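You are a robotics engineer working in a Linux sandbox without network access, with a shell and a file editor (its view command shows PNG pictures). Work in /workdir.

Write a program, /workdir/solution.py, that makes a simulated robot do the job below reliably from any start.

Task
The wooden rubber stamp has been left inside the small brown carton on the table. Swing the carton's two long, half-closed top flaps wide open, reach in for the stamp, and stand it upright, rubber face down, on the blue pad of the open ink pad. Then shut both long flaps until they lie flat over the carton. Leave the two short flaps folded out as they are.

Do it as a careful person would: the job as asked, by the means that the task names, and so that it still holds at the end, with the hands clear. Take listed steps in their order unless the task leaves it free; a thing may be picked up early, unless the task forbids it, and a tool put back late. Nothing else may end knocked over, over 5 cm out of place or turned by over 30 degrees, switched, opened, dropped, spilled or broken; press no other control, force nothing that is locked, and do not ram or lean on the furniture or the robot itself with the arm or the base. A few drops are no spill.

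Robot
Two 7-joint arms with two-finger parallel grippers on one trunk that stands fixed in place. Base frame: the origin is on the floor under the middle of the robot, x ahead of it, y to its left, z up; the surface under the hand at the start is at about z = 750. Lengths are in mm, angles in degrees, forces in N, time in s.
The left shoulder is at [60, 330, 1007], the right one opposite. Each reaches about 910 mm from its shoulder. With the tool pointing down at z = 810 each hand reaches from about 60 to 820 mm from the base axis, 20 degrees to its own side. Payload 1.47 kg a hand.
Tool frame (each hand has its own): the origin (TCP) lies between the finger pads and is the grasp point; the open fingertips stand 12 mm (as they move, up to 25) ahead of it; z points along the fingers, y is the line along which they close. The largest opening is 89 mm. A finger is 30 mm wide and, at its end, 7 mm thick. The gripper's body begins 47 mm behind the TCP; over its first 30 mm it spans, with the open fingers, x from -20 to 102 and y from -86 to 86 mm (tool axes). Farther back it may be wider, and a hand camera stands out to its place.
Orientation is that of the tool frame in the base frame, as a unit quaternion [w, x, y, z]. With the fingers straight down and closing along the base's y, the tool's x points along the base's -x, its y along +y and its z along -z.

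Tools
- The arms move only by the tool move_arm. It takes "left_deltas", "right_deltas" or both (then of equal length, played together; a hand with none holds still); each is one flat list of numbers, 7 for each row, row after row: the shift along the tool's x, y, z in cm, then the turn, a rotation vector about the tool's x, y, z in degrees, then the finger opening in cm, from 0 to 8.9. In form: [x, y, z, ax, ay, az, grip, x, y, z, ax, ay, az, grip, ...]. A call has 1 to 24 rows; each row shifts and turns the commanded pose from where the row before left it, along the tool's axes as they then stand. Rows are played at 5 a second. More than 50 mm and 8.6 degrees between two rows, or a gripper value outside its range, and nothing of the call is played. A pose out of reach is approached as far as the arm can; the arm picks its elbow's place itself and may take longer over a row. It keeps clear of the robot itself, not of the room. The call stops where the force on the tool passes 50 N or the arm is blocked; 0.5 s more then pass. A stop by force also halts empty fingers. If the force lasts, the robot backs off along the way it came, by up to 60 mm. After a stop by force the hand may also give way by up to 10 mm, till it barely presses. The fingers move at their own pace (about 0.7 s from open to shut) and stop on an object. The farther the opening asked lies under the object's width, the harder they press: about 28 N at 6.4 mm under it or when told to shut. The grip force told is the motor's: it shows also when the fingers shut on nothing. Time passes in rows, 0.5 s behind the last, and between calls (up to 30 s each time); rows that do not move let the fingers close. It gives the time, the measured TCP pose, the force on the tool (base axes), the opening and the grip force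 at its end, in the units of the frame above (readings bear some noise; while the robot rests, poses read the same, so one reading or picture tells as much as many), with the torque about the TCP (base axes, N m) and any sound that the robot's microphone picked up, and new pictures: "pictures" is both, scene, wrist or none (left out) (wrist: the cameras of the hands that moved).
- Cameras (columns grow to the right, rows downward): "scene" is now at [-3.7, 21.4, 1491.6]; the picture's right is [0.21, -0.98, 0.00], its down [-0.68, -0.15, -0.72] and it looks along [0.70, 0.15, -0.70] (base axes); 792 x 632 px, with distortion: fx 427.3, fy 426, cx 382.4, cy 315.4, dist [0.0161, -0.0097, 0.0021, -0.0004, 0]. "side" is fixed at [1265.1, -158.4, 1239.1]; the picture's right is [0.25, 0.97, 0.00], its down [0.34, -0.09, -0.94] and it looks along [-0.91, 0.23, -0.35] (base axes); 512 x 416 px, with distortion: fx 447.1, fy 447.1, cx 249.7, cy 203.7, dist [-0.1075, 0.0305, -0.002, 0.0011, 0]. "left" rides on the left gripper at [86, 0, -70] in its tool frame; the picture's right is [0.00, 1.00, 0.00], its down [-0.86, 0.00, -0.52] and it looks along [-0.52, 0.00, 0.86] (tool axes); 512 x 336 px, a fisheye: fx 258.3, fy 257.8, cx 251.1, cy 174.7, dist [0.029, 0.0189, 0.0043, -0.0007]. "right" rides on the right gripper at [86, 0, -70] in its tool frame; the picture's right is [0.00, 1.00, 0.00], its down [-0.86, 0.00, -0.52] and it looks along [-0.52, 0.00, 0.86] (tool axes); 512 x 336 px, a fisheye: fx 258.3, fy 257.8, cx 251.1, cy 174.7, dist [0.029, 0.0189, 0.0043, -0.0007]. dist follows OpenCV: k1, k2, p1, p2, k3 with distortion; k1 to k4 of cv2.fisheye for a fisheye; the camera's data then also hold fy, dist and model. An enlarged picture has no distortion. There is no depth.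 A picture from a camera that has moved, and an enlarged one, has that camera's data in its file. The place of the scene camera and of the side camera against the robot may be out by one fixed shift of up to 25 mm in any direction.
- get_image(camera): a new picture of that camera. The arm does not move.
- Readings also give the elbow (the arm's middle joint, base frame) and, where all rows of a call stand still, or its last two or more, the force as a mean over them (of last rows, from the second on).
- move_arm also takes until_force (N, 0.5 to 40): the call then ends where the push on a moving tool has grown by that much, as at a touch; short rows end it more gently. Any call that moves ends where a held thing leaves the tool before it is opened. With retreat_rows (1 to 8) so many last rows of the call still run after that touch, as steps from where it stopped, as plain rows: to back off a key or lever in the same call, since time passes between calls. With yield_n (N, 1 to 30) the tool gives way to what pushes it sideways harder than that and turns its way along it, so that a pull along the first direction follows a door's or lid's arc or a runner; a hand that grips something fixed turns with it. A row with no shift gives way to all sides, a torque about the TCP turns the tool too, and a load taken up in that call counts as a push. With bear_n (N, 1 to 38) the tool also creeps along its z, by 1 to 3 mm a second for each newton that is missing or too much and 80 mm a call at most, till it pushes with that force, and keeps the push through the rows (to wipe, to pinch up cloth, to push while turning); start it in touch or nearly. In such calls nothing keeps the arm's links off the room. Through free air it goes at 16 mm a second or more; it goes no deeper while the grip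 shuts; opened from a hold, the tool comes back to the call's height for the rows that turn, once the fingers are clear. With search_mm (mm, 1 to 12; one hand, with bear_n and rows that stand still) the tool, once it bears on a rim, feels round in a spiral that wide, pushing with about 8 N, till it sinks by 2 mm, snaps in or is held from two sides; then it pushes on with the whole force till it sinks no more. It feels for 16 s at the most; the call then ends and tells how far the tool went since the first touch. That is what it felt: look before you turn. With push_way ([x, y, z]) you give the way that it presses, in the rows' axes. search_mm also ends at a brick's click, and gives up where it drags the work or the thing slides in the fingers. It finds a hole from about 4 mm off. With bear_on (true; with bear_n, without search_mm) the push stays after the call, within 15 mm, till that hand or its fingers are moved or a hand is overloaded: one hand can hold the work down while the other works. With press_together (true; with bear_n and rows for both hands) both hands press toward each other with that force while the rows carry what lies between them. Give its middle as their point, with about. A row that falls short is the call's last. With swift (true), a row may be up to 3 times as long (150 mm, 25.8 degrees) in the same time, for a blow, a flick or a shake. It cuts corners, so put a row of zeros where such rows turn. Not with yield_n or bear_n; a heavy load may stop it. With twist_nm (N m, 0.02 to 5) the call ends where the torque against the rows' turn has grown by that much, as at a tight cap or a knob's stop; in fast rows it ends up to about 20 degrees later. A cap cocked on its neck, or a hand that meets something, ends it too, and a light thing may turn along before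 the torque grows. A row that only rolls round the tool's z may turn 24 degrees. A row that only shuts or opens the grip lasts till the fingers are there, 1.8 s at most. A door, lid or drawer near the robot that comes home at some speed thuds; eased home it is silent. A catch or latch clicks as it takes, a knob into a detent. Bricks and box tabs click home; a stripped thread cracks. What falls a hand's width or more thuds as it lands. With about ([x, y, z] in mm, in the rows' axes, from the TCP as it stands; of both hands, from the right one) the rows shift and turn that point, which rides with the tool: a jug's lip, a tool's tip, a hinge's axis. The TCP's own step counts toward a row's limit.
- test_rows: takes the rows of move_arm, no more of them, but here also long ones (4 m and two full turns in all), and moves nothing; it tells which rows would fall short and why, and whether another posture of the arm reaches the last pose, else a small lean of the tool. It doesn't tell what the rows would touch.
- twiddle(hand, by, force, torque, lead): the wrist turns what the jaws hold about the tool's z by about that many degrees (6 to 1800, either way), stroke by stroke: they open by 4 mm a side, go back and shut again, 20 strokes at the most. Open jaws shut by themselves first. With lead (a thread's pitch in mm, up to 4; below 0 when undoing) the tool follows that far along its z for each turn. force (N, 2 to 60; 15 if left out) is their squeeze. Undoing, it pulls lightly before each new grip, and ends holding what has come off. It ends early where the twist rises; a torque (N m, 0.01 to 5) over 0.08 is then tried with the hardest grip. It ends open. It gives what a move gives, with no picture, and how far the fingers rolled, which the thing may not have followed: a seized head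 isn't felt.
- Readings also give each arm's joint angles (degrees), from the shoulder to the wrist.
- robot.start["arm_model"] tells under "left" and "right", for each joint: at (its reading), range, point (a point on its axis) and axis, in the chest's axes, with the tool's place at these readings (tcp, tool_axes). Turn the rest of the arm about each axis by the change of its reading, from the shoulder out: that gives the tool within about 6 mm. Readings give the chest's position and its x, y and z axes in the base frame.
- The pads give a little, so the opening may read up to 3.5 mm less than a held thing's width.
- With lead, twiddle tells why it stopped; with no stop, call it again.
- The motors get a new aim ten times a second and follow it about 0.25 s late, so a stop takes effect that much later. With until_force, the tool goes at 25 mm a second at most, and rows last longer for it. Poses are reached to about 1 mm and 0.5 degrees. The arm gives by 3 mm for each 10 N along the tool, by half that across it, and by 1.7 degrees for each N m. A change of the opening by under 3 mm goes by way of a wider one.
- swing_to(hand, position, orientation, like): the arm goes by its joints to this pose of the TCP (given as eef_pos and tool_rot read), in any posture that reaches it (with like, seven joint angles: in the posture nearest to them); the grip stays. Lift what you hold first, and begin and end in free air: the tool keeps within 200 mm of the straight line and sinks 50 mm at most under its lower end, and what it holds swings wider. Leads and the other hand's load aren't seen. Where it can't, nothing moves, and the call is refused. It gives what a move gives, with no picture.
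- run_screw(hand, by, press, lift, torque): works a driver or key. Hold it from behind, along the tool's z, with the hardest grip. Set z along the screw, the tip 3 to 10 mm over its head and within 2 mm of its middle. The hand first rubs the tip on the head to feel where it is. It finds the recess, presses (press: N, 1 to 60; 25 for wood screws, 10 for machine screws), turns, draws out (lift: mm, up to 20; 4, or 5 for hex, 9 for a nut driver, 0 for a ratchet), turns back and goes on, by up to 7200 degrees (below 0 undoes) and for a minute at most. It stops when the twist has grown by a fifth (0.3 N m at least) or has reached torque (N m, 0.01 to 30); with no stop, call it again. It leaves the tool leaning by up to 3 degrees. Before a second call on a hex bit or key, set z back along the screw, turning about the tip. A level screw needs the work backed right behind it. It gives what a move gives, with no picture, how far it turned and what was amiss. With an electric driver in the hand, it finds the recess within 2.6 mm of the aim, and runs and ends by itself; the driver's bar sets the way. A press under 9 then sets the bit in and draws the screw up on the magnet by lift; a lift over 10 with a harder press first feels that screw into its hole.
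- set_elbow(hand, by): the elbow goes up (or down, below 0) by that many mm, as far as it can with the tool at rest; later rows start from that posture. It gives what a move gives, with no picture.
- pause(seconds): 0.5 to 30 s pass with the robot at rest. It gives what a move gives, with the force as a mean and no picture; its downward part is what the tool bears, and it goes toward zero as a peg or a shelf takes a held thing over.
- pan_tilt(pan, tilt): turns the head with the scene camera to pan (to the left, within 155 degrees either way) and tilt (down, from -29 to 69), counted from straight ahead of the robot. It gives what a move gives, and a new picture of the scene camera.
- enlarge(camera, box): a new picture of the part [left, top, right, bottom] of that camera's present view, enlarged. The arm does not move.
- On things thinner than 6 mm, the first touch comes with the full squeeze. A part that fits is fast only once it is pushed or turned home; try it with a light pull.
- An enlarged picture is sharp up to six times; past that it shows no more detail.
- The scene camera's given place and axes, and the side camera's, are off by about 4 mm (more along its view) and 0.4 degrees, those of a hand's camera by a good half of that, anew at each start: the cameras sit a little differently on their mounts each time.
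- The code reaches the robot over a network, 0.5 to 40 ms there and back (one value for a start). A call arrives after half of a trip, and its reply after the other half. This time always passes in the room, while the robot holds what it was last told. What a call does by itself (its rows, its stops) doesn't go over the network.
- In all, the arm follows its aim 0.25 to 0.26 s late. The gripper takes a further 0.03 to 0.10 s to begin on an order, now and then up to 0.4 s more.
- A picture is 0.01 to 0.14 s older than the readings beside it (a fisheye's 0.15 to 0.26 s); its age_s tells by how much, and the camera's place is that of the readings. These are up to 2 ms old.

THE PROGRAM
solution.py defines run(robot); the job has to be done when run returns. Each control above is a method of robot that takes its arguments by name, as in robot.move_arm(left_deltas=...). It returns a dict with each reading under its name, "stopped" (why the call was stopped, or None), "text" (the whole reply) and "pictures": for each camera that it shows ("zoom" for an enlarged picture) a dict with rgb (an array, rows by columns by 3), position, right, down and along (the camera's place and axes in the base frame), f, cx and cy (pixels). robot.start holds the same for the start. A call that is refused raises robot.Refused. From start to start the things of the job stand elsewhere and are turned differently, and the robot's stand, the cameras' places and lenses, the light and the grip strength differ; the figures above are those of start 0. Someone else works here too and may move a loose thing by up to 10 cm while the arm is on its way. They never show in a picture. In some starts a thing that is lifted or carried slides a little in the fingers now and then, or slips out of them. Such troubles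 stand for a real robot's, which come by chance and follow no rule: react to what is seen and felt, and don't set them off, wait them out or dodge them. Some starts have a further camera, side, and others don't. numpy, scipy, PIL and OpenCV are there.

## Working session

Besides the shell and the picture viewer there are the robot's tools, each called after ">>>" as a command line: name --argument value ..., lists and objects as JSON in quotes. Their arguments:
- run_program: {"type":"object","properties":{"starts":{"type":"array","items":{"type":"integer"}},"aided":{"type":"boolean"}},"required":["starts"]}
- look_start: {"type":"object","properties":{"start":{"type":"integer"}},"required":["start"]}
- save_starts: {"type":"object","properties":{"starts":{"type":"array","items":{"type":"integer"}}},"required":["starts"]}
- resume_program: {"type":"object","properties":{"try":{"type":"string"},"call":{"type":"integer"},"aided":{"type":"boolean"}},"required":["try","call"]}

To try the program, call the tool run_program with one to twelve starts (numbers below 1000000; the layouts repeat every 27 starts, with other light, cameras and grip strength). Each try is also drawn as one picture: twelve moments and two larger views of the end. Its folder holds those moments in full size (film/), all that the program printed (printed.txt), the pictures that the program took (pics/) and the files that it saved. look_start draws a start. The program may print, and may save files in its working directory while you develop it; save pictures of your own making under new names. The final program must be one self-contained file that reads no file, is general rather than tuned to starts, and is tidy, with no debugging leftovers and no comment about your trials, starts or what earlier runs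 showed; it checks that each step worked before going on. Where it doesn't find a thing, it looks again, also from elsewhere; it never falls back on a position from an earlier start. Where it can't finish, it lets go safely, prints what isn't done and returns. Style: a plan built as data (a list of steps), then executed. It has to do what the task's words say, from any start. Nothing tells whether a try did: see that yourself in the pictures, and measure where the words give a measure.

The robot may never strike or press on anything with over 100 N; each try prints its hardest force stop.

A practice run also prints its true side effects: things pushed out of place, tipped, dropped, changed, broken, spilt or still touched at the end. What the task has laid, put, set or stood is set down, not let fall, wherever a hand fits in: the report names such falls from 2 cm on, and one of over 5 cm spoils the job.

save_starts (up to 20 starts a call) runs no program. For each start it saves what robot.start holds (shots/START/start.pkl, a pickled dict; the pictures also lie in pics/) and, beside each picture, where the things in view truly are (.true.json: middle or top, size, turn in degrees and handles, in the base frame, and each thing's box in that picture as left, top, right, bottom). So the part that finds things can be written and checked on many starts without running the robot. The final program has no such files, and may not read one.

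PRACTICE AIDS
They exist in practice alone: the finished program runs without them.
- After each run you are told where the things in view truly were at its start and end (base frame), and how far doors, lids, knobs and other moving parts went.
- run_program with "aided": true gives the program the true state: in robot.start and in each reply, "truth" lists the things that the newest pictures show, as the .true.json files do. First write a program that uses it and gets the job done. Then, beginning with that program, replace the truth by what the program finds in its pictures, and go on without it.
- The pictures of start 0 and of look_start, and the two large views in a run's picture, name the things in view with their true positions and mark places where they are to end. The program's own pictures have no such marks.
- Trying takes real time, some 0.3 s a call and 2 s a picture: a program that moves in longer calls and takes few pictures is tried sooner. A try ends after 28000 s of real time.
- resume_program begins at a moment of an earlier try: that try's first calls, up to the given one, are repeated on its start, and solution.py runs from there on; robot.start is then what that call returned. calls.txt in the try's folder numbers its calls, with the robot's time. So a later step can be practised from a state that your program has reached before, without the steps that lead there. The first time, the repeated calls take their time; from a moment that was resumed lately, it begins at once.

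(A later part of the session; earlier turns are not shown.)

```bash
cd /workdir; cat dev/src/5_steps.py
```

```text
# ---------------------------------------------------------------------------------------------
# What is known of the things, and how more is found out

# The height and the places (for the left hand) from which the hands look over the table.
WATCH_HEIGHT = 1200.0
LOOKOUTS = ((540, 300), (600, 160), (600, 480), (420, 160))
# How far round a place the stamp is sought in one picture, and how far in all.
CLOSE_REACH, WIDE_REACH, FARTHEST_ROLL = 60.0, 120.0, 450.0
# What the first search is for: a carton with half-shut flaps, anywhere round the table's middle.
SOUGHT_CARTON = Carton(*np.mean(WORK_AREA, 1), yaw=0.0, left=45.0, right=45.0)


def has_moved(before, after, length, angle):
    """Whether two poses differ by that much, for a thing that looks the same from behind."""
    return all(differ(before, after @ spin("z", turn), length, angle) for turn in (0, 180))


class Job:
    """The places of carton, ink pad and stamp as last seen, and the means to see them anew."""

    def __init__(self, robot):
        self.arms = Arms(robot)
        self.cameras = Cameras(robot, self.arms)
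        self.heights = HeightMap()
        self.carton = self.pad = self.stamp = None
        self.holder = self.held = None
        self.last_places = []
        self.was_set_down = False
        self.doubted = {}

    def room(self, side=None, flaps=True, stamp=True):
        """What a hand must keep off, with or without the long flaps and the resting stamp."""
        boxes = [NO_BOXES]
        if self.carton:
            boxes.append(self.carton.boxes if flaps else self.carton.frame @ CARTON_BODY)
        if self.pad is not None:
            boxes.append([self.pad @ PAD_CASE])
        if stamp and self.stamp is not None:
            boxes.append(self.stamp @ STAMP_BOXES)
        if side:
            boxes.append(self.arms.pose(-side) @ hand_boxes(self.arms.width(-side)))
        return Room(np.concatenate(boxes), self.heights, self.arms.bumps)

    def free_spots(self):
        return self.heights.free_spots(self.carton, self.pad)

    def stamp_inside(self):
        return within(self.carton.frame, middle_of(self.stamp)[None], CARTON_HALF).all()

    def load(self, side):
        """The boxes of what a hand holds, in its own axes."""
        return self.held @ STAMP_BOXES if side == self.holder else NO_BOXES

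    def in_turn(self, sides=tuple(HANDS)):
        """The hands in an order that frees each one's way home: the one farther across first."""
        middle = self.carton.y if self.carton else 0.0
        return sorted(sides, key=lambda side: side * (self.arms.pose(side)[1, 3] - middle))

    def aim_camera(self, side, eye, target):
        """Takes an empty hand, with its fingers open, to where its camera has this view."""
        tool = camera_at(np.array(eye, float), target) @ np.linalg.inv(self.cameras.mounts[side])
        if differ(self.arms.pose(side), tool, 25, 10):
            self.arms.travel(side, tool, self.room(side), self.load(side))
        if side != self.holder:
            self.arms.grip(side, WIDEST)

    def watch(self, side, beyond=-np.inf):
        """Parks a hand high on its own side of the carton, at least so far out, facing it."""
        x = min(self.carton.x - 40, 590)
        y = side * min(max(side * self.carton.y + 175, beyond), 600)
        self.aim_camera(side, (x, y, WATCH_HEIGHT), (x, y - side * 60, RIM))

    def go(self, side, tool, then=(), alone=True):
        """Takes a hand through free air to a pose, once the other hand has made way."""
        farthest = max(-side * (pose @ shift(0, 0, back))[1, 3]
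                       for pose in (tool, *then) for back in (0, -WRIST_BEHIND))
        _, y, z = place_of(self.arms.pose(-side))
        if alone and (-side * y < farthest + 190 or z < RIM + 150):
            self.watch(-side, farthest + 290)
        self.arms.travel(side, tool, self.room(side), self.load(side), then)

    def close_ups(self, middle, core, reach):
        """Yields two enlarged pictures of all within reach of a place, with its core unhidden."""
        side = self.holder or (LEFT if middle[1] > self.pad_divide() else RIGHT)
        points = middle + lattice(*np.outer(core, (-1, 1)), 15).reshape(-1, 3)
        around = middle + CORNERS * (reach, reach, 30)
        parts = np.concatenate([hand_boxes(WIDEST), hand_boxes(0), self.load(side)])
        shunned = []
        for _ in range(2):
            tool = plan_look(side, self.cameras.mounts[side], points, self.room(stamp=False),
                             parts, self.arms.pose(side), shunned)
            if tool is None:
                return
            self.go(side, tool)
            if side != self.holder:
                self.arms.grip(side, WIDEST)
            view = self.cameras.close_up(side, around).past(self.arms.pose(side) @ self.load(side))
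            shunned.append(view.eye)
            yield view

    def pad_divide(self):
        """The y that parts the hands' fields; the hand on the pad's side gets the carton too."""
        if self.pad is None:
            return 0.0
        return self.carton.y + (-1 if self.pad[1, 3] > self.carton.y else 1) * CARTON_WIDTH / 2

    def sweep(self):
        """Yields new wide pictures of the table, from one pair of lookouts after another."""
        for x, y in LOOKOUTS:
            for side in self.in_turn():
                self.aim_camera(side, (x, side * y, WATCH_HEIGHT), (x, side * y, TABLE))
            yield self.cameras.from_hands()
        yield [self.cameras.from_head(pan, 48) for pan in (-25, 25)]

    def see_carton(self, flaps=tuple(HANDS)):
        """Measures the carton from both sides, searching if need be, and returns those views."""
        sweep = self.sweep()
        while True:
            if self.carton:
                for side in self.in_turn():
                    self.watch(side)
                views = self.cameras.from_hands()
                carton = fit_carton(views, self.carton, flaps)
                if carton:
                    self.carton = carton
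                    return views
            views = next(sweep, None)
            if views is None:
                raise NotFound("the carton isn't seen")
            self.carton = spot_carton(views, self.carton or SOUGHT_CARTON, 400) or self.carton

    def check_carton(self):
        """Makes sure, from where the hands are, that the carton still stands where it did."""
        before = self.carton
        self.carton = fit_carton(self.cameras.from_hands(), before, ()) or before
        if has_moved(before.frame, self.carton.frame, 10, 3):
            raise Snag("the carton has moved")

    def doubt(self, thing, pose):
        """Breaks off for a fresh look at a thing, unless one has already borne this pose out."""
        earlier, self.doubted[thing] = self.doubted.get(thing), pose
        if earlier is None or has_moved(earlier, pose, 10, 12):
            raise Snag(f"the {thing} isn't seen where it was")

    def pad_in(self, view, pad):
        """The pad as a view shows it at about that pose, past carton and stamp, or None."""
        stamp = NO_BOXES if self.stamp is None else self.stamp @ STAMP_BOXES
        return fit_pad(view.past(np.concatenate([self.carton.boxes, stamp])), pad)

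    def pad_stayed(self, view):
        """Whether a view shows the pad where it was."""
        pad = self.pad_in(view, self.pad)
        return pad is not None and not has_moved(self.pad, pad, 7, 8)

    def see_pad(self, overviews=()):
        """Measures the pad from close by: where it was, else wherever something like it shows."""
        def leads():
            yield self.pad
            for views in chain([overviews], self.sweep()):
                yield spot_pad([view.past(self.carton.boxes) for view in views], WORK_AREA)

        for lead in (lead for lead in leads() if lead is not None):
            for view in self.close_ups(place_of(lead), (40, 40), 160):
                pad = self.pad_in(view, lead)
                if pad is None or has_moved(lead, pad, 7, 8):
                    pad = spot_pad([view.past(self.carton.boxes)], square_round(lead[:2, 3], 130))
                    pad = None if pad is None else self.pad_in(view, pad)
                if pad is not None:
                    self.pad = pad
                    return
        raise NotFound("the ink pad isn't seen")

    def stamp_leads(self):
        """Yields places for the stamp: its last ones, then on or under flaps and on the table."""
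        def distance(lead):
            return min(np.linalg.norm((lead - origin)[:2]) for origin in origins)

        origins = self.last_places or [place_of(self.carton.frame) + 30 * UP]
        yield from origins
        self.see_carton()
        visited = []
        leads = [np.append(ground[:2, 3], level + 26)
                 for ground, _ in self.carton.grounds for level in (ground[2, 3], TABLE)]
        for views in self.sweep():
            leads += [blob for view in views for blob in
                      spot_blobs(view.past(self.carton.boxes), "brown", WORK_AREA, TABLE + 20, 45)]
            for lead in sorted(leads, key=distance):
                if (distance(lead) < FARTHEST_ROLL and self.heights.at(lead) < lead[2]
                        and all(np.linalg.norm(lead - other) > 45 for other in visited)):
                    visited.append(lead)
                    yield lead

    def sightings(self, lead, reach):
        """Yields likeness, pose and view of all like the stamp near a place, also from closer."""
        grounds = [(self.pad, PAD_HALF + 5), (shift(0, 0, TABLE), np.array([np.inf, np.inf])),
                   *self.carton.grounds]
        for view in self.close_ups(lead, (reach / 2, 30), reach + 20):
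            likeness, stamp = find_stamp(view, lead, reach, grounds, self.carton.boxes)
            if likeness > LIKELY:
                yield likeness, stamp, view
                if reach > CLOSE_REACH:
                    yield from self.sightings(middle_of(stamp), CLOSE_REACH)

    def see_stamp(self):
        """Measures the resting stamp; a faint sighting counts once another view bears it out."""
        self.stamp, earlier, found = None, [], []
        for likeness, stamp, view in chain.from_iterable(self.sightings(lead, WIDE_REACH)
                                                         for lead in self.stamp_leads()):
            if likeness > CERTAIN or any(
                    differ(eye, view.pose, 60, 30) and not has_moved(other, stamp, 8, 15)
                    for other, eye in earlier):
                found.append((likeness, stamp, view))
                if likeness > CONVINCING:
                    break
            earlier.append((stamp, view.pose))
        if not found:
            raise NotFound("the stamp isn't seen")
        _, self.stamp, view = max(found, key=itemgetter(0))
        self.last_places = [middle_of(self.stamp)]
        return view


# ---------------------------------------------------------------------------------------------
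# The steps

# Angles of the long flaps.
WIDE_OPEN, OPEN_ENOUGH, FOLDED_IN, FLAT_ENOUGH = 167.0, 155.0, 72.0, 6.0
# How often a step searches the whole table before it gives up.
MOST_SEARCHES = 4


def survey(job):
    """Brings the arms into their working posture and finds the carton, the pad and the rest."""
    for side in HANDS:
        job.arms.swing(side, easy_pose(side, LOOKING_DOWN))
    views = [*job.cameras.first.values(), *job.cameras.from_hands()]
    job.carton = spot_carton(views, SOUGHT_CARTON, 400)
    views += job.see_carton()
    job.see_pad(views)
    views += job.cameras.from_hands([LEFT if job.pad[1, 3] > job.carton.y else RIGHT])
    by_hand = [view for view in views if view.picture.get("model") == "fisheye"]
    job.heights.carve(by_hand, job.carton, job.pad)


def swing_flaps(job, flaps, goal):
    """Pushes long flaps to the goal angle with shut fingers, one hand to a flap, all at once."""
    arms, pushes = job.arms, {}
    for flap in flaps:
        sides = HANDS if len(flaps) == 1 else [flap]
        push = plan_push(job.carton, flap, goal, job.room(flaps=False), sides)
        pushes[push.side] = push
    for side in job.in_turn(pushes):
        push = pushes[side]
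        arms.grip(side, 0)
        job.go(side, push.hover, then=[push.entry, *push.arc], alone=len(pushes) == 1)
    job.check_carton()
    try:
        arms.move({side: [push.entry] for side, push in pushes.items()}, 15, until_force=4)
        if goal > 0:
            arms.follow({side: push.arc for side, push in pushes.items()}, 10, until_force=3)
        else:
            arms.move({side: push.arc[:-1] for side, push in pushes.items()}, 10, until_force=3)
            arms.follow({side: [push.arc[-1], moved(push.arc[-1], -7 * UP)]
                         for side, push in pushes.items()}, 2, until_force=3.5)
        for flap in flaps:
            job.carton = job.carton.with_angle(flap, goal)
    finally:
        arms.follow({side: [arms.pose(side) @ shift(0, 0, -70)] for side in pushes}, 25)


def flaps_between(job, least, most):
    """The long flaps that stand within these angles, the wider open one first."""
    flaps = sorted(HANDS, key=job.carton.angle, reverse=True)
    return [flap for flap in flaps if least <= job.carton.angle(flap) <= most]


def open_flap(job):
    """Swings the next long flap wide open."""
    swing_flaps(job, flaps_between(job, 0, OPEN_ENOUGH)[:1], WIDE_OPEN)


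def shut_flap(job):
    """Folds open flaps in together, lest the empty carton tip; else presses one flap down."""
    folded_out = flaps_between(job, UPRIGHT, FLAP_LIMIT)
    if folded_out:
        swing_flaps(job, folded_out, FOLDED_IN)
    else:
        swing_flaps(job, flaps_between(job, FLAT_ENOUGH, UPRIGHT)[-1:], 0.0)


def has_slipped(job):
    """Whether the held stamp has left the fingers; if so, notes where to look for it."""
    side = job.holder
    if job.arms.width(side) > NECK_RADIUS:
        return False
    job.holder = None
    job.last_places.insert(0, np.append(job.arms.pose(side)[:2, 3], TABLE + 20))
    return True


def drag_stamp(job):
    """Presses lightly on the stamp's block and slides it toward a place with more room."""
    arms, middle = job.arms, middle_of(job.stamp)
    if job.stamp_inside():
        ends = carry(job.carton.frame, grid((-20, 20), [0], [0]))[:, :2]
        goals = [max(ends, key=lambda end: np.linalg.norm(end - middle[:2]))]
    else:
        goals = job.free_spots()
    side, touch, pull = plan_drag(job.stamp, goals, job.room(stamp=False))
    arms.grip(side, 0)
    job.go(side, moved(touch, 150 * UP), then=[touch, moved(touch, pull)])
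    try:
        arms.bear_down(side, touch)
        for pose in subdivide([arms.pose(side), moved(arms.pose(side), pull)], 15, 1):
            arms.move({side: [pose]}, 4, bear_n=3, push_way=(-pose[2, :3]).tolist())
    finally:
        arms.follow({side: [moved(arms.pose(side), 150 * UP)]}, 25)


def make_room(job):
    """Swings flaps out of the way, wide open or else up and in; failing that, drags the stamp."""
    if job.stamp_inside():
        flaps, goal = flaps_between(job, 0, OPEN_ENOUGH)[:1], WIDE_OPEN
    else:
        flaps, goal = flaps_between(job, UPRIGHT, FLAP_LIMIT), FOLDED_IN
    if flaps and knob_of(job.stamp)[2] < RIM:
        swing_flaps(job, flaps, goal)
    else:
        drag_stamp(job)
    job.see_carton()


def pick_stamp(job, side, tool, way):
    """Takes the stamp by its knob, and makes sure on the way down that it is still there."""
    def look_again():
        view = job.cameras.close_up(side, middle_of(job.stamp) + 50 * CORNERS)
        stamp = track_stamp(view, job.stamp, job.carton.boxes)
        if stamp is not None:
            return stamp
        if in_sight(view.eye, carry(job.stamp @ STAMP_BOXES[[0, 2]], 0.6 * CORNERS),
                    job.carton.boxes).all():
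            job.doubt("stamp", job.stamp)
        return job.stamp

    arms = job.arms
    job.go(side, way[-1], then=[*way[::-1], tool])
    arms.grip(side, GRASP_OPENING)
    if job.stamp_inside():
        job.check_carton()
    look_again()
    with arms.reaching_in(side, way):
        stamp = look_again()
        approach = moved(np.array([way[0], tool]), knob_of(stamp) - knob_of(job.stamp))
        arms.feel_along(side, approach)
        arms.grip(side, 0)
        if abs(arms.width(side) - 2 * KNOB_RADIUS) > 6:
            arms.grip(side, GRASP_OPENING)
            raise Snag("the fingers missed the knob")
        job.holder, job.held = side, np.linalg.inv(arms.pose(side)) @ stamp
        job.stamp, job.was_set_down = None, False


def check_grip(job):
    """Makes sure that the stamp is still between the fingers."""
    if has_slipped(job):
        raise Snag("the stamp has slipped out")


def check_aim(job, stamp):
    """Measures how the stamp sits in the fingers, and that the pad it is meant for has stayed."""
    check_grip(job)
    side, before = job.holder, job.held
    tool = job.arms.pose(side)
    view = job.cameras.close_up(side, carry(tool @ before, CORNERS * (65, 65, 40) + 20 * UP))
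    seen = fit_held_stamp([view], tool @ before, tool, job.carton.boxes)
    if seen is not None:
        job.held = np.linalg.inv(tool) @ seen
    if has_moved(before, job.held, 12, 10):
        raise Snag("the stamp has slid in the fingers")
    if (within(job.pad, place_of(stamp)[None], PAD_HALF).all()
            and not job.pad_stayed(view.past(tool @ job.load(side)))):
        job.doubt("ink pad", job.pad)


def set_down(job, stamp, way):
    """Lowers the held stamp into this pose until it bears, lets go and draws the hand back."""
    arms, side = job.arms, job.holder
    job.go(side, way[-1], then=[*way[::-1], stamp @ np.linalg.inv(job.held)])
    check_grip(job)
    with arms.reaching_in(side, way):
        check_aim(job, stamp)
        arms.bear_down(side, stamp @ np.linalg.inv(job.held))
        check_grip(job)
        arms.grip(side, GRASP_OPENING + 4)
        job.holder, job.last_places = None, [middle_of(stamp)]
        job.stamp, job.was_set_down = stamp, True


def move_stamp(job):
    """Takes the stamp to the pad, or to a free spot if it needs a new hold for that."""
    route = Route(job.pad, job.free_spots(), job.room(stamp=False))
    if not job.holder:
        grasp = route.take(job.stamp)
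        if grasp is None:
            return make_room(job)
        pick_stamp(job, *grasp)
    check_grip(job)
    set_down(job, *route.put(job.holder, job.held))


def look_at_stamp(job):
    """Measures the stamp unless it is held, and the pad unless that can wait."""
    if job.holder and not has_slipped(job):
        if job.pad is job.doubted.get("ink pad"):
            job.see_pad()
        return
    view = job.see_stamp()
    if not job.stamp_inside() and not job.pad_stayed(view):
        job.see_pad()


def stamp_stands(job):
    """Whether the stamp was set down, and stands upright with all its face on the blue pad."""
    return (job.was_set_down and job.stamp[2, 2] > 0.98
            and within(job.pad, carry(job.stamp @ STAMP_FACE, CORNERS), PAD_HALF - 4).all())


def let_go(job):
    """Lowers the held stamp until it bears, on a free spot if there is one, and leaves it there."""
    arms, side = job.arms, job.holder
    for spot in job.free_spots():
        with suppress(Snag):
            aside = spot - middle_of(arms.pose(side) @ job.held)[:2]
            job.go(side, moved(arms.pose(side), (*aside, 0)))
            break
    above = arms.pose(side)
    arms.follow({side: [moved(above, (TABLE - above[2, 3]) * UP)]}, 10, until_force=3)
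    arms.grip(side, GRASP_OPENING)
    job.holder = None
    arms.move({side: [above]}, 20)


def hands_clear(job):
    """Whether both hands are well above all that stands on the table."""
    return all(job.arms.pose(side)[2, 3] > RIM + 150 for side in HANDS)


def raise_hands(job):
    """Lifts low hands straight up."""
    for side in HANDS:
        hand = job.arms.pose(side)
        job.arms.move({side: [moved(hand, max(0, RIM + 170 - hand[2, 3]) * UP)]})


@dataclass(frozen=True)
class Step:
    """A goal: look, and while the goal isn't met, act and look again."""
    goal: str
    met: Callable
    act: Callable
    look: Callable = None
    attempts: int = 8


PLAN = [
    Step("find the carton and the ink pad", lambda job: job.heights.bare.any(), survey),
    Step("swing both long flaps wide open", lambda job: not flaps_between(job, 0, OPEN_ENOUGH),
         open_flap, Job.see_carton),
    Step("stand the stamp on the ink pad", stamp_stands, move_stamp, look_at_stamp, attempts=14),
    Step("shut both long flaps", lambda job: not flaps_between(job, FLAT_ENOUGH, FLAP_LIMIT),
         shut_flap, Job.see_carton),
    Step("leave the stamp standing on the ink pad", stamp_stands, move_stamp, look_at_stamp),
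]
WIND_UP = [
    Step("let go of the stamp", lambda job: not job.holder, let_go),
    Step("take the hands clear", hands_clear, raise_hands),
]


def carry_out(step, job, setbacks):
    """Works at a step until its goal is met, and tells whether it is."""
    vain_searches = 0
    for attempt in range(step.attempts + 1):
        try:
            if step.look:
                step.look(job)
            if step.met(job):
                return True
            if attempt < step.attempts:
                step.act(job)
        except setbacks as setback:
            print(f"{step.goal}: {setback}")
            vain_searches += isinstance(setback, NotFound)
        if vain_searches == MOST_SEARCHES:
            break
    return False


def run(robot):
    """Carries out the plan as far as it succeeds, winds up, and tells what is left undone."""
    succeeds = partial(carry_out, job=Job(robot), setbacks=(Snag, robot.Refused))
    undone = list(dropwhile(succeeds, PLAN))
    undone += [step for step in WIND_UP if not succeeds(step)]
    print(f"Not done: {'; '.join(step.goal for step in undone)}." if undone else "Done.")
```

```bash
cd /workdir; cat dev/src/3_planning.py
```

```text
# ---------------------------------------------------------------------------------------------
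# Planning: where the hand has room, and how to push a flap and hold the stamp

# The left shoulder, the wrist's place against the TCP, and its distances from the shoulder.
SHOULDER = np.array([60.0, 330.0, 1007.0])
WRIST_BEHIND, WRIST_ASIDE, LONGEST_REACH, SHORTEST_REACH = 247.0, 76.0, 632.0, 215.0
# The lengths of upper arm and forearm, and the angle by which the forearm is cranked.
UPPER_ARM, FOREARM, CRANK = 298.0, 351.0, 13.0
# The forearm in its own axes, with z along it to the wrist: the bracket at its side, and its tube.
FOREARM_BOXES = np.array([box((-36, 36), (-92, 45), (-150, 36)),
                          box((-42, 42), (-42, 42), (-340, -150))])
# The free space beyond which more is no gain, and how far a loose flap may be brushed aside.
AMPLE, GRAZE = 25.0, 9.0
# The fingers' opening on the way to the knob, and the angle past which a flap leans outward.
GRASP_OPENING, UPRIGHT = 48.0, 100.0
# The height from which a hand feels its way down onto a thing.
HOVER = 16.0


def forearm_frame(side, bend, roll):
    """The forearm's axes in those of the tool, for these angles of the arm's last two joints."""
    return (np.diag([1, side, 1, 1]) @ shift(0, 0, -WRIST_BEHIND) @ spin("z", roll)
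            @ shift(-WRIST_ASIDE, 0, 0) @ spin("y", bend))


@dataclass(frozen=True)
class Room:
    """What the arm must keep off: modelled boxes, the heights of all else, and past bumps."""
    boxes: np.ndarray
    heights: HeightMap
    bumps: tuple = ()

    def misgiving(self, tools):
        """The cost of tool poses that are like those in which a hand has met something unseen."""
        count = sum((np.linalg.norm(place_of(tools) - place_of(bump), axis=-1) < 150)
                    & (tools[:, :3, 2] @ bump[:3, 2] > 0.94) for bump in self.bumps)
        return np.where(count < 3, 3.0 * count, np.inf)

    def clearance(self, tools, parts, sweeps=0.0):
        """The free space, up to AMPLE, round parts in tool axes as each tool moves by its sweep."""
        placed, sweeps = tools[:, None] @ parts, np.broadcast_to(sweeps, place_of(tools).shape)
        skin = carry(parts, grid(*[(-1, 0, 1)] * 3)).reshape(-1, 3)
        points = carry(np.array([tools, moved(tools, sweeps)]), skin)
        free = (points[..., 2] - self.heights.at(points)).min((0, 2)).clip(None, AMPLE)
        low, high = bounds_of(placed, sweeps[:, None])
        for obstacle, least, most in zip(self.boxes, *bounds_of(self.boxes)):
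            near = ((low < most + AMPLE) & (high > least - AMPLE)).all(-1)
            pose, part = np.nonzero(near & (free > 0)[:, None])
            np.minimum.at(free, pose, separation(placed[pose, part], obstacle, sweeps[pose]))
        return free

    def forearm_clearance(self, side, tools):
        """The free space round the forearm at each tool pose, with the elbow on top."""
        wrists = place_of(tools @ shift(0, 0, -WRIST_BEHIND))
        falls = unit(wrists - SHOULDER * (1, side, 1) - 400 * UP)
        falls = (falls[:, None] @ tools[:, :3, :3])[:, 0] * (1, side, 1)
        frames = forearm_frame(side, np.degrees(np.arccos(falls[:, 2].clip(-1, 1))),
                               heading_of(falls))
        return self.clearance(tools @ frames, FOREARM_BOXES)


def crowding(clearance, least=3.0):
    """The cost of having only so much free space."""
    return np.where(clearance < least, np.inf, ((18 - clearance).clip(0) / 8) ** 2)


def strain(side, tools, laden=False):
    """The cost to an arm of taking these tool poses; infinite where they are out of reach.

    A wrist that is bent back may flip over, which is hard to undo with a laden hand.
    """
    along = tools[..., :3, 2]
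    arm = place_of(tools) - WRIST_BEHIND * along - SHOULDER * (1, side, 1)
    ahead = (arm * along).sum(-1)
    aside = np.linalg.norm(arm - ahead[..., None] * along, axis=-1) - WRIST_ASIDE
    reach = np.hypot(ahead, aside)
    askew = wrap(heading_of(tools[..., :3, 0] + along) - heading_of(arm))
    across = (-side * tools[..., 1, 3] - 60).clip(0)
    cosine = ((reach ** 2 + FOREARM ** 2 - UPPER_ARM ** 2) / (2 * reach * FOREARM)).clip(-1, 1)
    bent_back = (np.degrees(np.arccos(cosine) - np.arctan2(aside, ahead)) + CRANK).clip(0)
    cost = (((reach - 570).clip(0) / 30) ** 2 + ((330 - reach).clip(0) / 70) ** 2
            + (askew / 75) ** 2 + (across / 110) ** 2 + laden * (bent_back / 6) ** 2)
    return np.where((reach > LONGEST_REACH) | (reach < SHORTEST_REACH), np.inf, cost)


def camera_at(eye, target, heading=0.0):
    """The pose of a camera that looks at the target, with the heading at its picture's top."""
    along = unit(np.asarray(target, float) - eye)
    right = unit(np.cross(along, spin("z", heading)[:3, 0]))
    camera = shift(*eye)
    camera[:3, :3] = np.column_stack([right, np.cross(along, right), along])
    return camera


def plan_look(side, mount, points, room, parts, tool, shunned):
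    """A pose near the tool's, away from shunned eyes, whose camera shows the points, or None."""
    target = points.mean(0)
    leans = (0, 12, -12, 25, -25, 40)
    heading, lean, distance = grid(range(-150, 151, 30), leans, (290, 350, 410)).T
    eyes = place_of(shift(*target) @ spin("z", heading) @ spin("y", -lean) @ shift(0, 0, distance))
    cameras = np.array([camera_at(eye, target, way) for eye, way in zip(eyes, heading)])
    tools = cameras @ np.linalg.inv(mount)
    hidden = np.array([1 - in_sight(eye, points, room.boxes).mean() for eye in eyes])
    turn = np.array([np.linalg.norm(difference(tool, other)[1]) for other in tools])
    free = np.minimum(room.clearance(tools, parts), room.forearm_clearance(side, tools))
    cost = (strain(side, tools) + crowding(free, 18) + 12 * hidden
            + ((lean + 4) / 24) ** 2 + (distance - 290) / 100 + (turn / 90) ** 2)
    for eye in shunned:
        cost += 8 * (np.linalg.norm(eyes - eye, axis=-1) < 90)
    return tools[cost.argmin()] if np.isfinite(cost.min()) else None


@dataclass(frozen=True)
class Push:
    """A way to swing a flap with shut fingers: from hover, through entry, along the arc."""
    cost: float
    side: int
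    hover: np.ndarray
    entry: np.ndarray
    arc: np.ndarray


def finger_points():
    """Points along the edges of the shut fingers, in the tool's axes."""
    edges = grid((-1, 1), (-1, 1), np.linspace(-1, 1, 30))
    return carry(hand_boxes(0)[:FINGER_BOXES], edges).reshape(-1, 3)


def touching(carton, flap, angle, turn, station, opening):
    """The tool pose, with the given turn, at which the fingers touch a flap near its free edge."""
    frame = carton.flap_frame(flap, angle)
    points = carry(turn, finger_points()) @ frame[:3, :3]
    overlap = np.interp(angle, (42, 90), (14.5, 20)) if opening else 24.0
    innermost = points[:, 1].max()
    depth = points[points[:, 1] > innermost - overlap, 2]
    local = (station * flap, overlap - FLAP_DEPTH - innermost,
             -depth.max() if opening else CARD - depth.min())
    return moved(turn, carry(frame, np.array([local]))[0])


def plan_push(carton, flap, goal, room, sides):
    """The best way for one of the hands to swing a flap, in a room without the long flaps.

    These give way, so that a graze against them only adds to the cost.
    """
    start = carton.angle(flap)
    opening = goal > start
    if opening or start < UPRIGHT:
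        stances = [(0, 35), (0, 25), (0, 15), (0, 45), (60 * flap, 55), (90 * flap, 55)]
        stations = (-10, -55)
    else:
        stances = [(-heading * flap, tilt) for tilt in (55, 62) for heading in (60, 45, 75, 90)]
        stations = (-15, -60, 30, 70)
    angles = np.linspace(start, goal, 2 + int(abs(goal - start) / 12))
    parts, pushes = hand_boxes(0), []
    other_flap = replace(room, boxes=carton.boxes[[FLAP_INDEX[-flap]]])
    for (rank, stance), (place, station) in product(enumerate(stances), enumerate(stations)):
        turn = tool_turn(carton.yaw + stance[0], stance[1])
        arc = np.array([touching(carton, flap, angle, turn, station, opening) for angle in angles])
        length, along = carton.frame[:3, 0], turn[:3, 2]
        across = unit(np.cross(length, along))
        outward = carton.flap_frame(flap, start)[:3, 2]
        if start < UPRIGHT and not opening:
            across = outward
        entry = moved(arc[0], 9 * across * np.sign(across @ outward) * (-1 if opening else 1))
        hover = moved(entry, -70 * along)
        tools = np.concatenate([subdivide([hover, entry], 20, 90), arc[angles > 15]])
        flaps = carton.flap_frame(flap, angles) @ LONG_FLAP
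        off_flap = separation(arc[:, None] @ parts[FINGER_BOXES:], flaps[:, None]).min()
        off_flaps = min(off_flap, other_flap.clearance(tools, parts).min())
        cost = (0.3 * rank + 0.3 * place + crowding(room.clearance(tools, parts).min())
                + crowding(off_flaps + GRAZE))
        for side in sides:
            effort = strain(side, tools) + crowding(room.forearm_clearance(side, tools))
            pushes.append(Push(cost + effort.max() + (side != flap), side, hover, entry, arc))
    best = min(pushes, key=lambda push: push.cost)
    if not np.isfinite(best.cost):
        raise Snag(f"no hand has room to swing the {HANDS[flap]} flap")
    return best


def off_block(holds, opening, sweeps=np.zeros(3)):
    """How far the hand stays from the stamp's block, for poses and sweeps in the stamp's axes."""
    parts = holds[:, None] @ hand_boxes(opening)
    return separation(parts, STAMP_BLOCK, sweeps[..., None, :]).min(1)


def knob_holds():
    """The ways to hold the knob, in the stamp's axes, that keep the hand off the block."""
    tilts = (*range(-130, -60, 10), *range(-60, 30, 15), *range(30, 131, 10))
    heading, skew, tilt = grid(range(0, 360, 10), (0, 15, -15), tilts).T
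    holds = (shift(0, 0, KNOB_HEIGHT) @ spin("z", heading) @ spin("x", skew) @ tool_turn(0, tilt)
             @ shift(0, 0, -6))
    return holds[off_block(holds, 2 * KNOB_RADIUS) > 1]


HOLDS = knob_holds()


def holds_on(stamp, gap=3.5):
    """The tool poses of all holds on a resting stamp, raised to keep the pads off the ground."""
    tools = stamp @ HOLDS
    ground = knob_of(stamp)[2] - (KNOB_HEIGHT if stamp[2, 2] > 0.7 else KNOB_RADIUS)
    pads = carry(tools[:, None] @ hand_boxes(2 * KNOB_RADIUS)[:2], CORNERS)
    lift = (ground + gap - pads[..., 2].min((1, 2))).clip(0, 13)
    return moved(tools, lift[:, None] * UP)


def ways_out(tools):
    """For each tool pose two ways off a stamp, of three poses each: straight up, or back first."""
    back = -unit(tools[:, :3, 2] * (1, 1, 0))
    up = np.broadcast_to(UP, back.shape)
    offsets = np.array([[45 * up, 100 * up, 150 * up],
                        [50 * back + 22 * up, 105 * back + 22 * up, 110 * back + 90 * up]])
    return moved(tools[:, None, None], np.moveaxis(offsets, 2, 0))


def rate_holds(stamps, tools, room, slack=-4.0):
    """For tool poses at resting stamps: the costs, by hand, pose and way out.

    The slack is added to the free space round the stamp, which must not catch on a flap's edge.
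    """
    stamps, ways = np.broadcast_to(stamps, tools.shape), ways_out(tools)
    tilt = np.degrees(np.arccos((-tools[:, 2, 2]).clip(-1, 1)))
    camera_below = (-tools[:, 2, 0]).clip(0)
    awkward = (((tilt - 28) / 30) ** 2 + 3 * camera_below + (6 * tools[:, 2, 1]) ** 2
               + room.misgiving(tools))
    costs = np.array([np.maximum(strain(side, tools, laden=True)[:, None],
                                 strain(side, ways[:, :, -1], laden=True))
                      for side in HANDS]) + awkward[:, None] + (0, 1)
    worth = np.flatnonzero((tilt < 75) & np.isfinite(costs).any((0, 2)))
    parts, free = hand_boxes(GRASP_OPENING), np.zeros((len(tools), 2))
    free[worth] = room.clearance(tools[worth], parts, HOVER * UP)[:, None]
    ends = place_of(ways) - place_of(tools)[:, None, None]
    sweeps = np.diff(ends, axis=2, prepend=0)
    for way, leg in product(range(2), range(3)):
        worth = np.flatnonzero(free[:, way] > 0)
        end, back = ends[worth, way, leg], -sweeps[worth, way, leg]
        round_stamp = room.clearance(moved(stamps[worth], end), STAMP_BOXES, back * (leg > 0))
        free[worth, way] = np.min([free[worth, way], round_stamp + slack,
                                   room.clearance(ways[worth, way, leg], parts, back)], 0)
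    worth, way = np.nonzero(free > 0)
    into = np.linalg.inv(stamps[worth])
    holds, starts = into @ tools[worth], into @ ways[worth, way, 0]
    free[worth, way] *= off_block(holds, GRASP_OPENING, place_of(starts) - place_of(holds)) > 2
    for cost, side in zip(costs, HANDS):
        cost[worth, way] += crowding(np.minimum(room.forearm_clearance(side, tools[worth]),
                                                room.forearm_clearance(side, ways[worth, way, 1])))
    return costs + crowding(free)


def hold_costs(stamp, room):
    """The costs of the holds on a resting stamp, by hand and hold."""
    return rate_holds(stamp, holds_on(stamp), room).min(2)


def drags(stamp, goal, room):
    """Yields the cost, the hand, its pose and its pull, for ways to slide the stamp to a goal."""
    faces = carry(stamp @ STAMP_BLOCK, np.concatenate([np.eye(3), -np.eye(3)]))
    way, axis = np.append(goal - middle_of(stamp)[:2], 0), stamp[:3, 2]
    # A block that is to go first is pressed behind its edge, so that it doesn't roll over.
    contact = faces[faces[:, 2].argmax()] + 12 * max(0, -unit(way) @ axis) * axis
    if axis @ UP > 0.9:
        contact = knob_of(stamp) + KNOB_RADIUS * UP
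    heading, skew, tilt = grid(range(0, 360, 15), range(-40, 41, 10), range(-20, 51, 10)).T
    turns = spin("z", heading) @ spin("x", skew) @ tool_turn(0, tilt)
    tips = carry(turns, grid((-15, 15), (-7, 7), [25]))
    touches = moved(turns, contact - np.average(tips, 1, np.exp(-tips[..., [2, 2, 2]])))
    way[:2] = goal - contact[:2]
    for length in (70, 45, 25):
        pull = unit(way) * min(length, np.linalg.norm(way))
        blocked = room.clearance(moved(stamp, pull / 2 + 8 * UP)[None], STAMP_BOXES, pull / 2) < -2
        tools = moved(touches, np.array([[along * pull + height * UP]
                                         for along, height in grid((0, 1), range(0, 151, 50))]))
        free = np.min([room.clearance(stage, hand_boxes(0)) for stage in tools], 0)
        costs = (crowding(free) + (tilt ** 2 + skew ** 2) / 900 + np.linalg.norm(way) / 50
                 + length * np.where(blocked, 0.5, -0.1))
        for side in HANDS:
            round_forearm = np.min([room.forearm_clearance(side, stage) for stage in tools], 0)
            total = costs + strain(side, tools).max(0) + crowding(round_forearm)
            yield total.min(), side, touches[total.argmin()], pull


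def plan_drag(stamp, goals, room):
    """The hand, its pose with shut fingertips on the stamp, and a pull toward one of the goals."""
    options = chain.from_iterable(drags(stamp, goal, room) for goal in goals)
    cost, *drag = min(options, key=itemgetter(0), default=[np.inf])
    if not np.isfinite(cost):
        raise Snag("no hand has room to get at the stamp")
    return drag


class Route:
    """The places to put the stamp next: on the pad, or on a free spot to take a new hold there."""
    REGRIP, NEXT_SPOT, SAG = 9.0, 4.0, 4.0
    ASKEW = np.array([0, 10, -10, 18, -18] * 2)

    def __init__(self, pad, spots, room):
        self.room, self.spots = room, spots
        self.stands = pad @ spin("z", self.ASKEW + np.repeat([0, 180], 5))
        self.blemishes = (self.ASKEW / 10) ** 2

    @cached_property
    def finishing(self):
        """The costs of standing the stamp on the pad, by hand and hold."""
        return np.min([hold_costs(stand, self.room) + blemish
                       for stand, blemish in zip(self.stands, self.blemishes)], 0)

    @cached_property
    def detours(self):
        """The poses on free spots, the cost from each on, and the cost from each hold on."""
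        centred = [moved(pose, -middle_of(pose) * (1, 1, 0)) for pose in POSTURES]
        rests = np.array([shift(*spot, TABLE) @ spin("z", yaw) @ pose
                          for spot, yaw, pose in product(self.spots, range(0, 360, 45), centred)])
        costs, from_hold = np.array([hold_costs(rest, self.room) for rest in rests]), self.finishing
        ranks = np.arange(len(rests)) * len(self.spots) // len(rests)
        for _ in range(3):
            from_rest = self.REGRIP + self.NEXT_SPOT * ranks + (costs + from_hold).min((1, 2))
            from_hold = np.minimum(from_hold, (costs + from_rest[:, None, None]).min(0))
        return rests, from_rest, from_hold

    def take(self, stamp):
        """The hand, the tool pose and the way out with which to pick the stamp up, or None."""
        tools = holds_on(stamp)
        picking = rate_holds(stamp, tools, self.room, slack=6)
        costs = picking + self.finishing[..., None]
        if self.spots and costs.min() > picking.min() + self.REGRIP:
            costs = picking + self.detours[2][..., None]
        if not np.isfinite(costs).any():
            return None
        hand, hold, way = np.unravel_index(costs.argmin(), costs.shape)
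        return list(HANDS)[hand], holds_on(stamp, gap=1.0)[hold], ways_out(tools)[hold, way]

    def put(self, side, held):
        """The stamp's pose and the way in, for a stamp that is held so in the tool's axes."""
        def best_of(stamps, onward):
            aloft = moved(stamps, self.SAG * UP)
            tools = aloft @ np.linalg.inv(held)
            costs = rate_holds(aloft, tools, self.room)[list(HANDS).index(side)] + onward[:, None]
            place, way = np.unravel_index(costs.argmin(), costs.shape)
            return costs.min(), stamps[place], ways_out(tools)[place, way]

        options = [best_of(self.stands, self.blemishes)]
        if self.spots and options[0][0] > self.REGRIP:
            options.append(best_of(*self.detours[:2]))
        cost, stamp, way = min(options, key=itemgetter(0))
        if not np.isfinite(cost):
            raise Snag("there is no room to put the stamp down as it is held")
        return stamp, way
```

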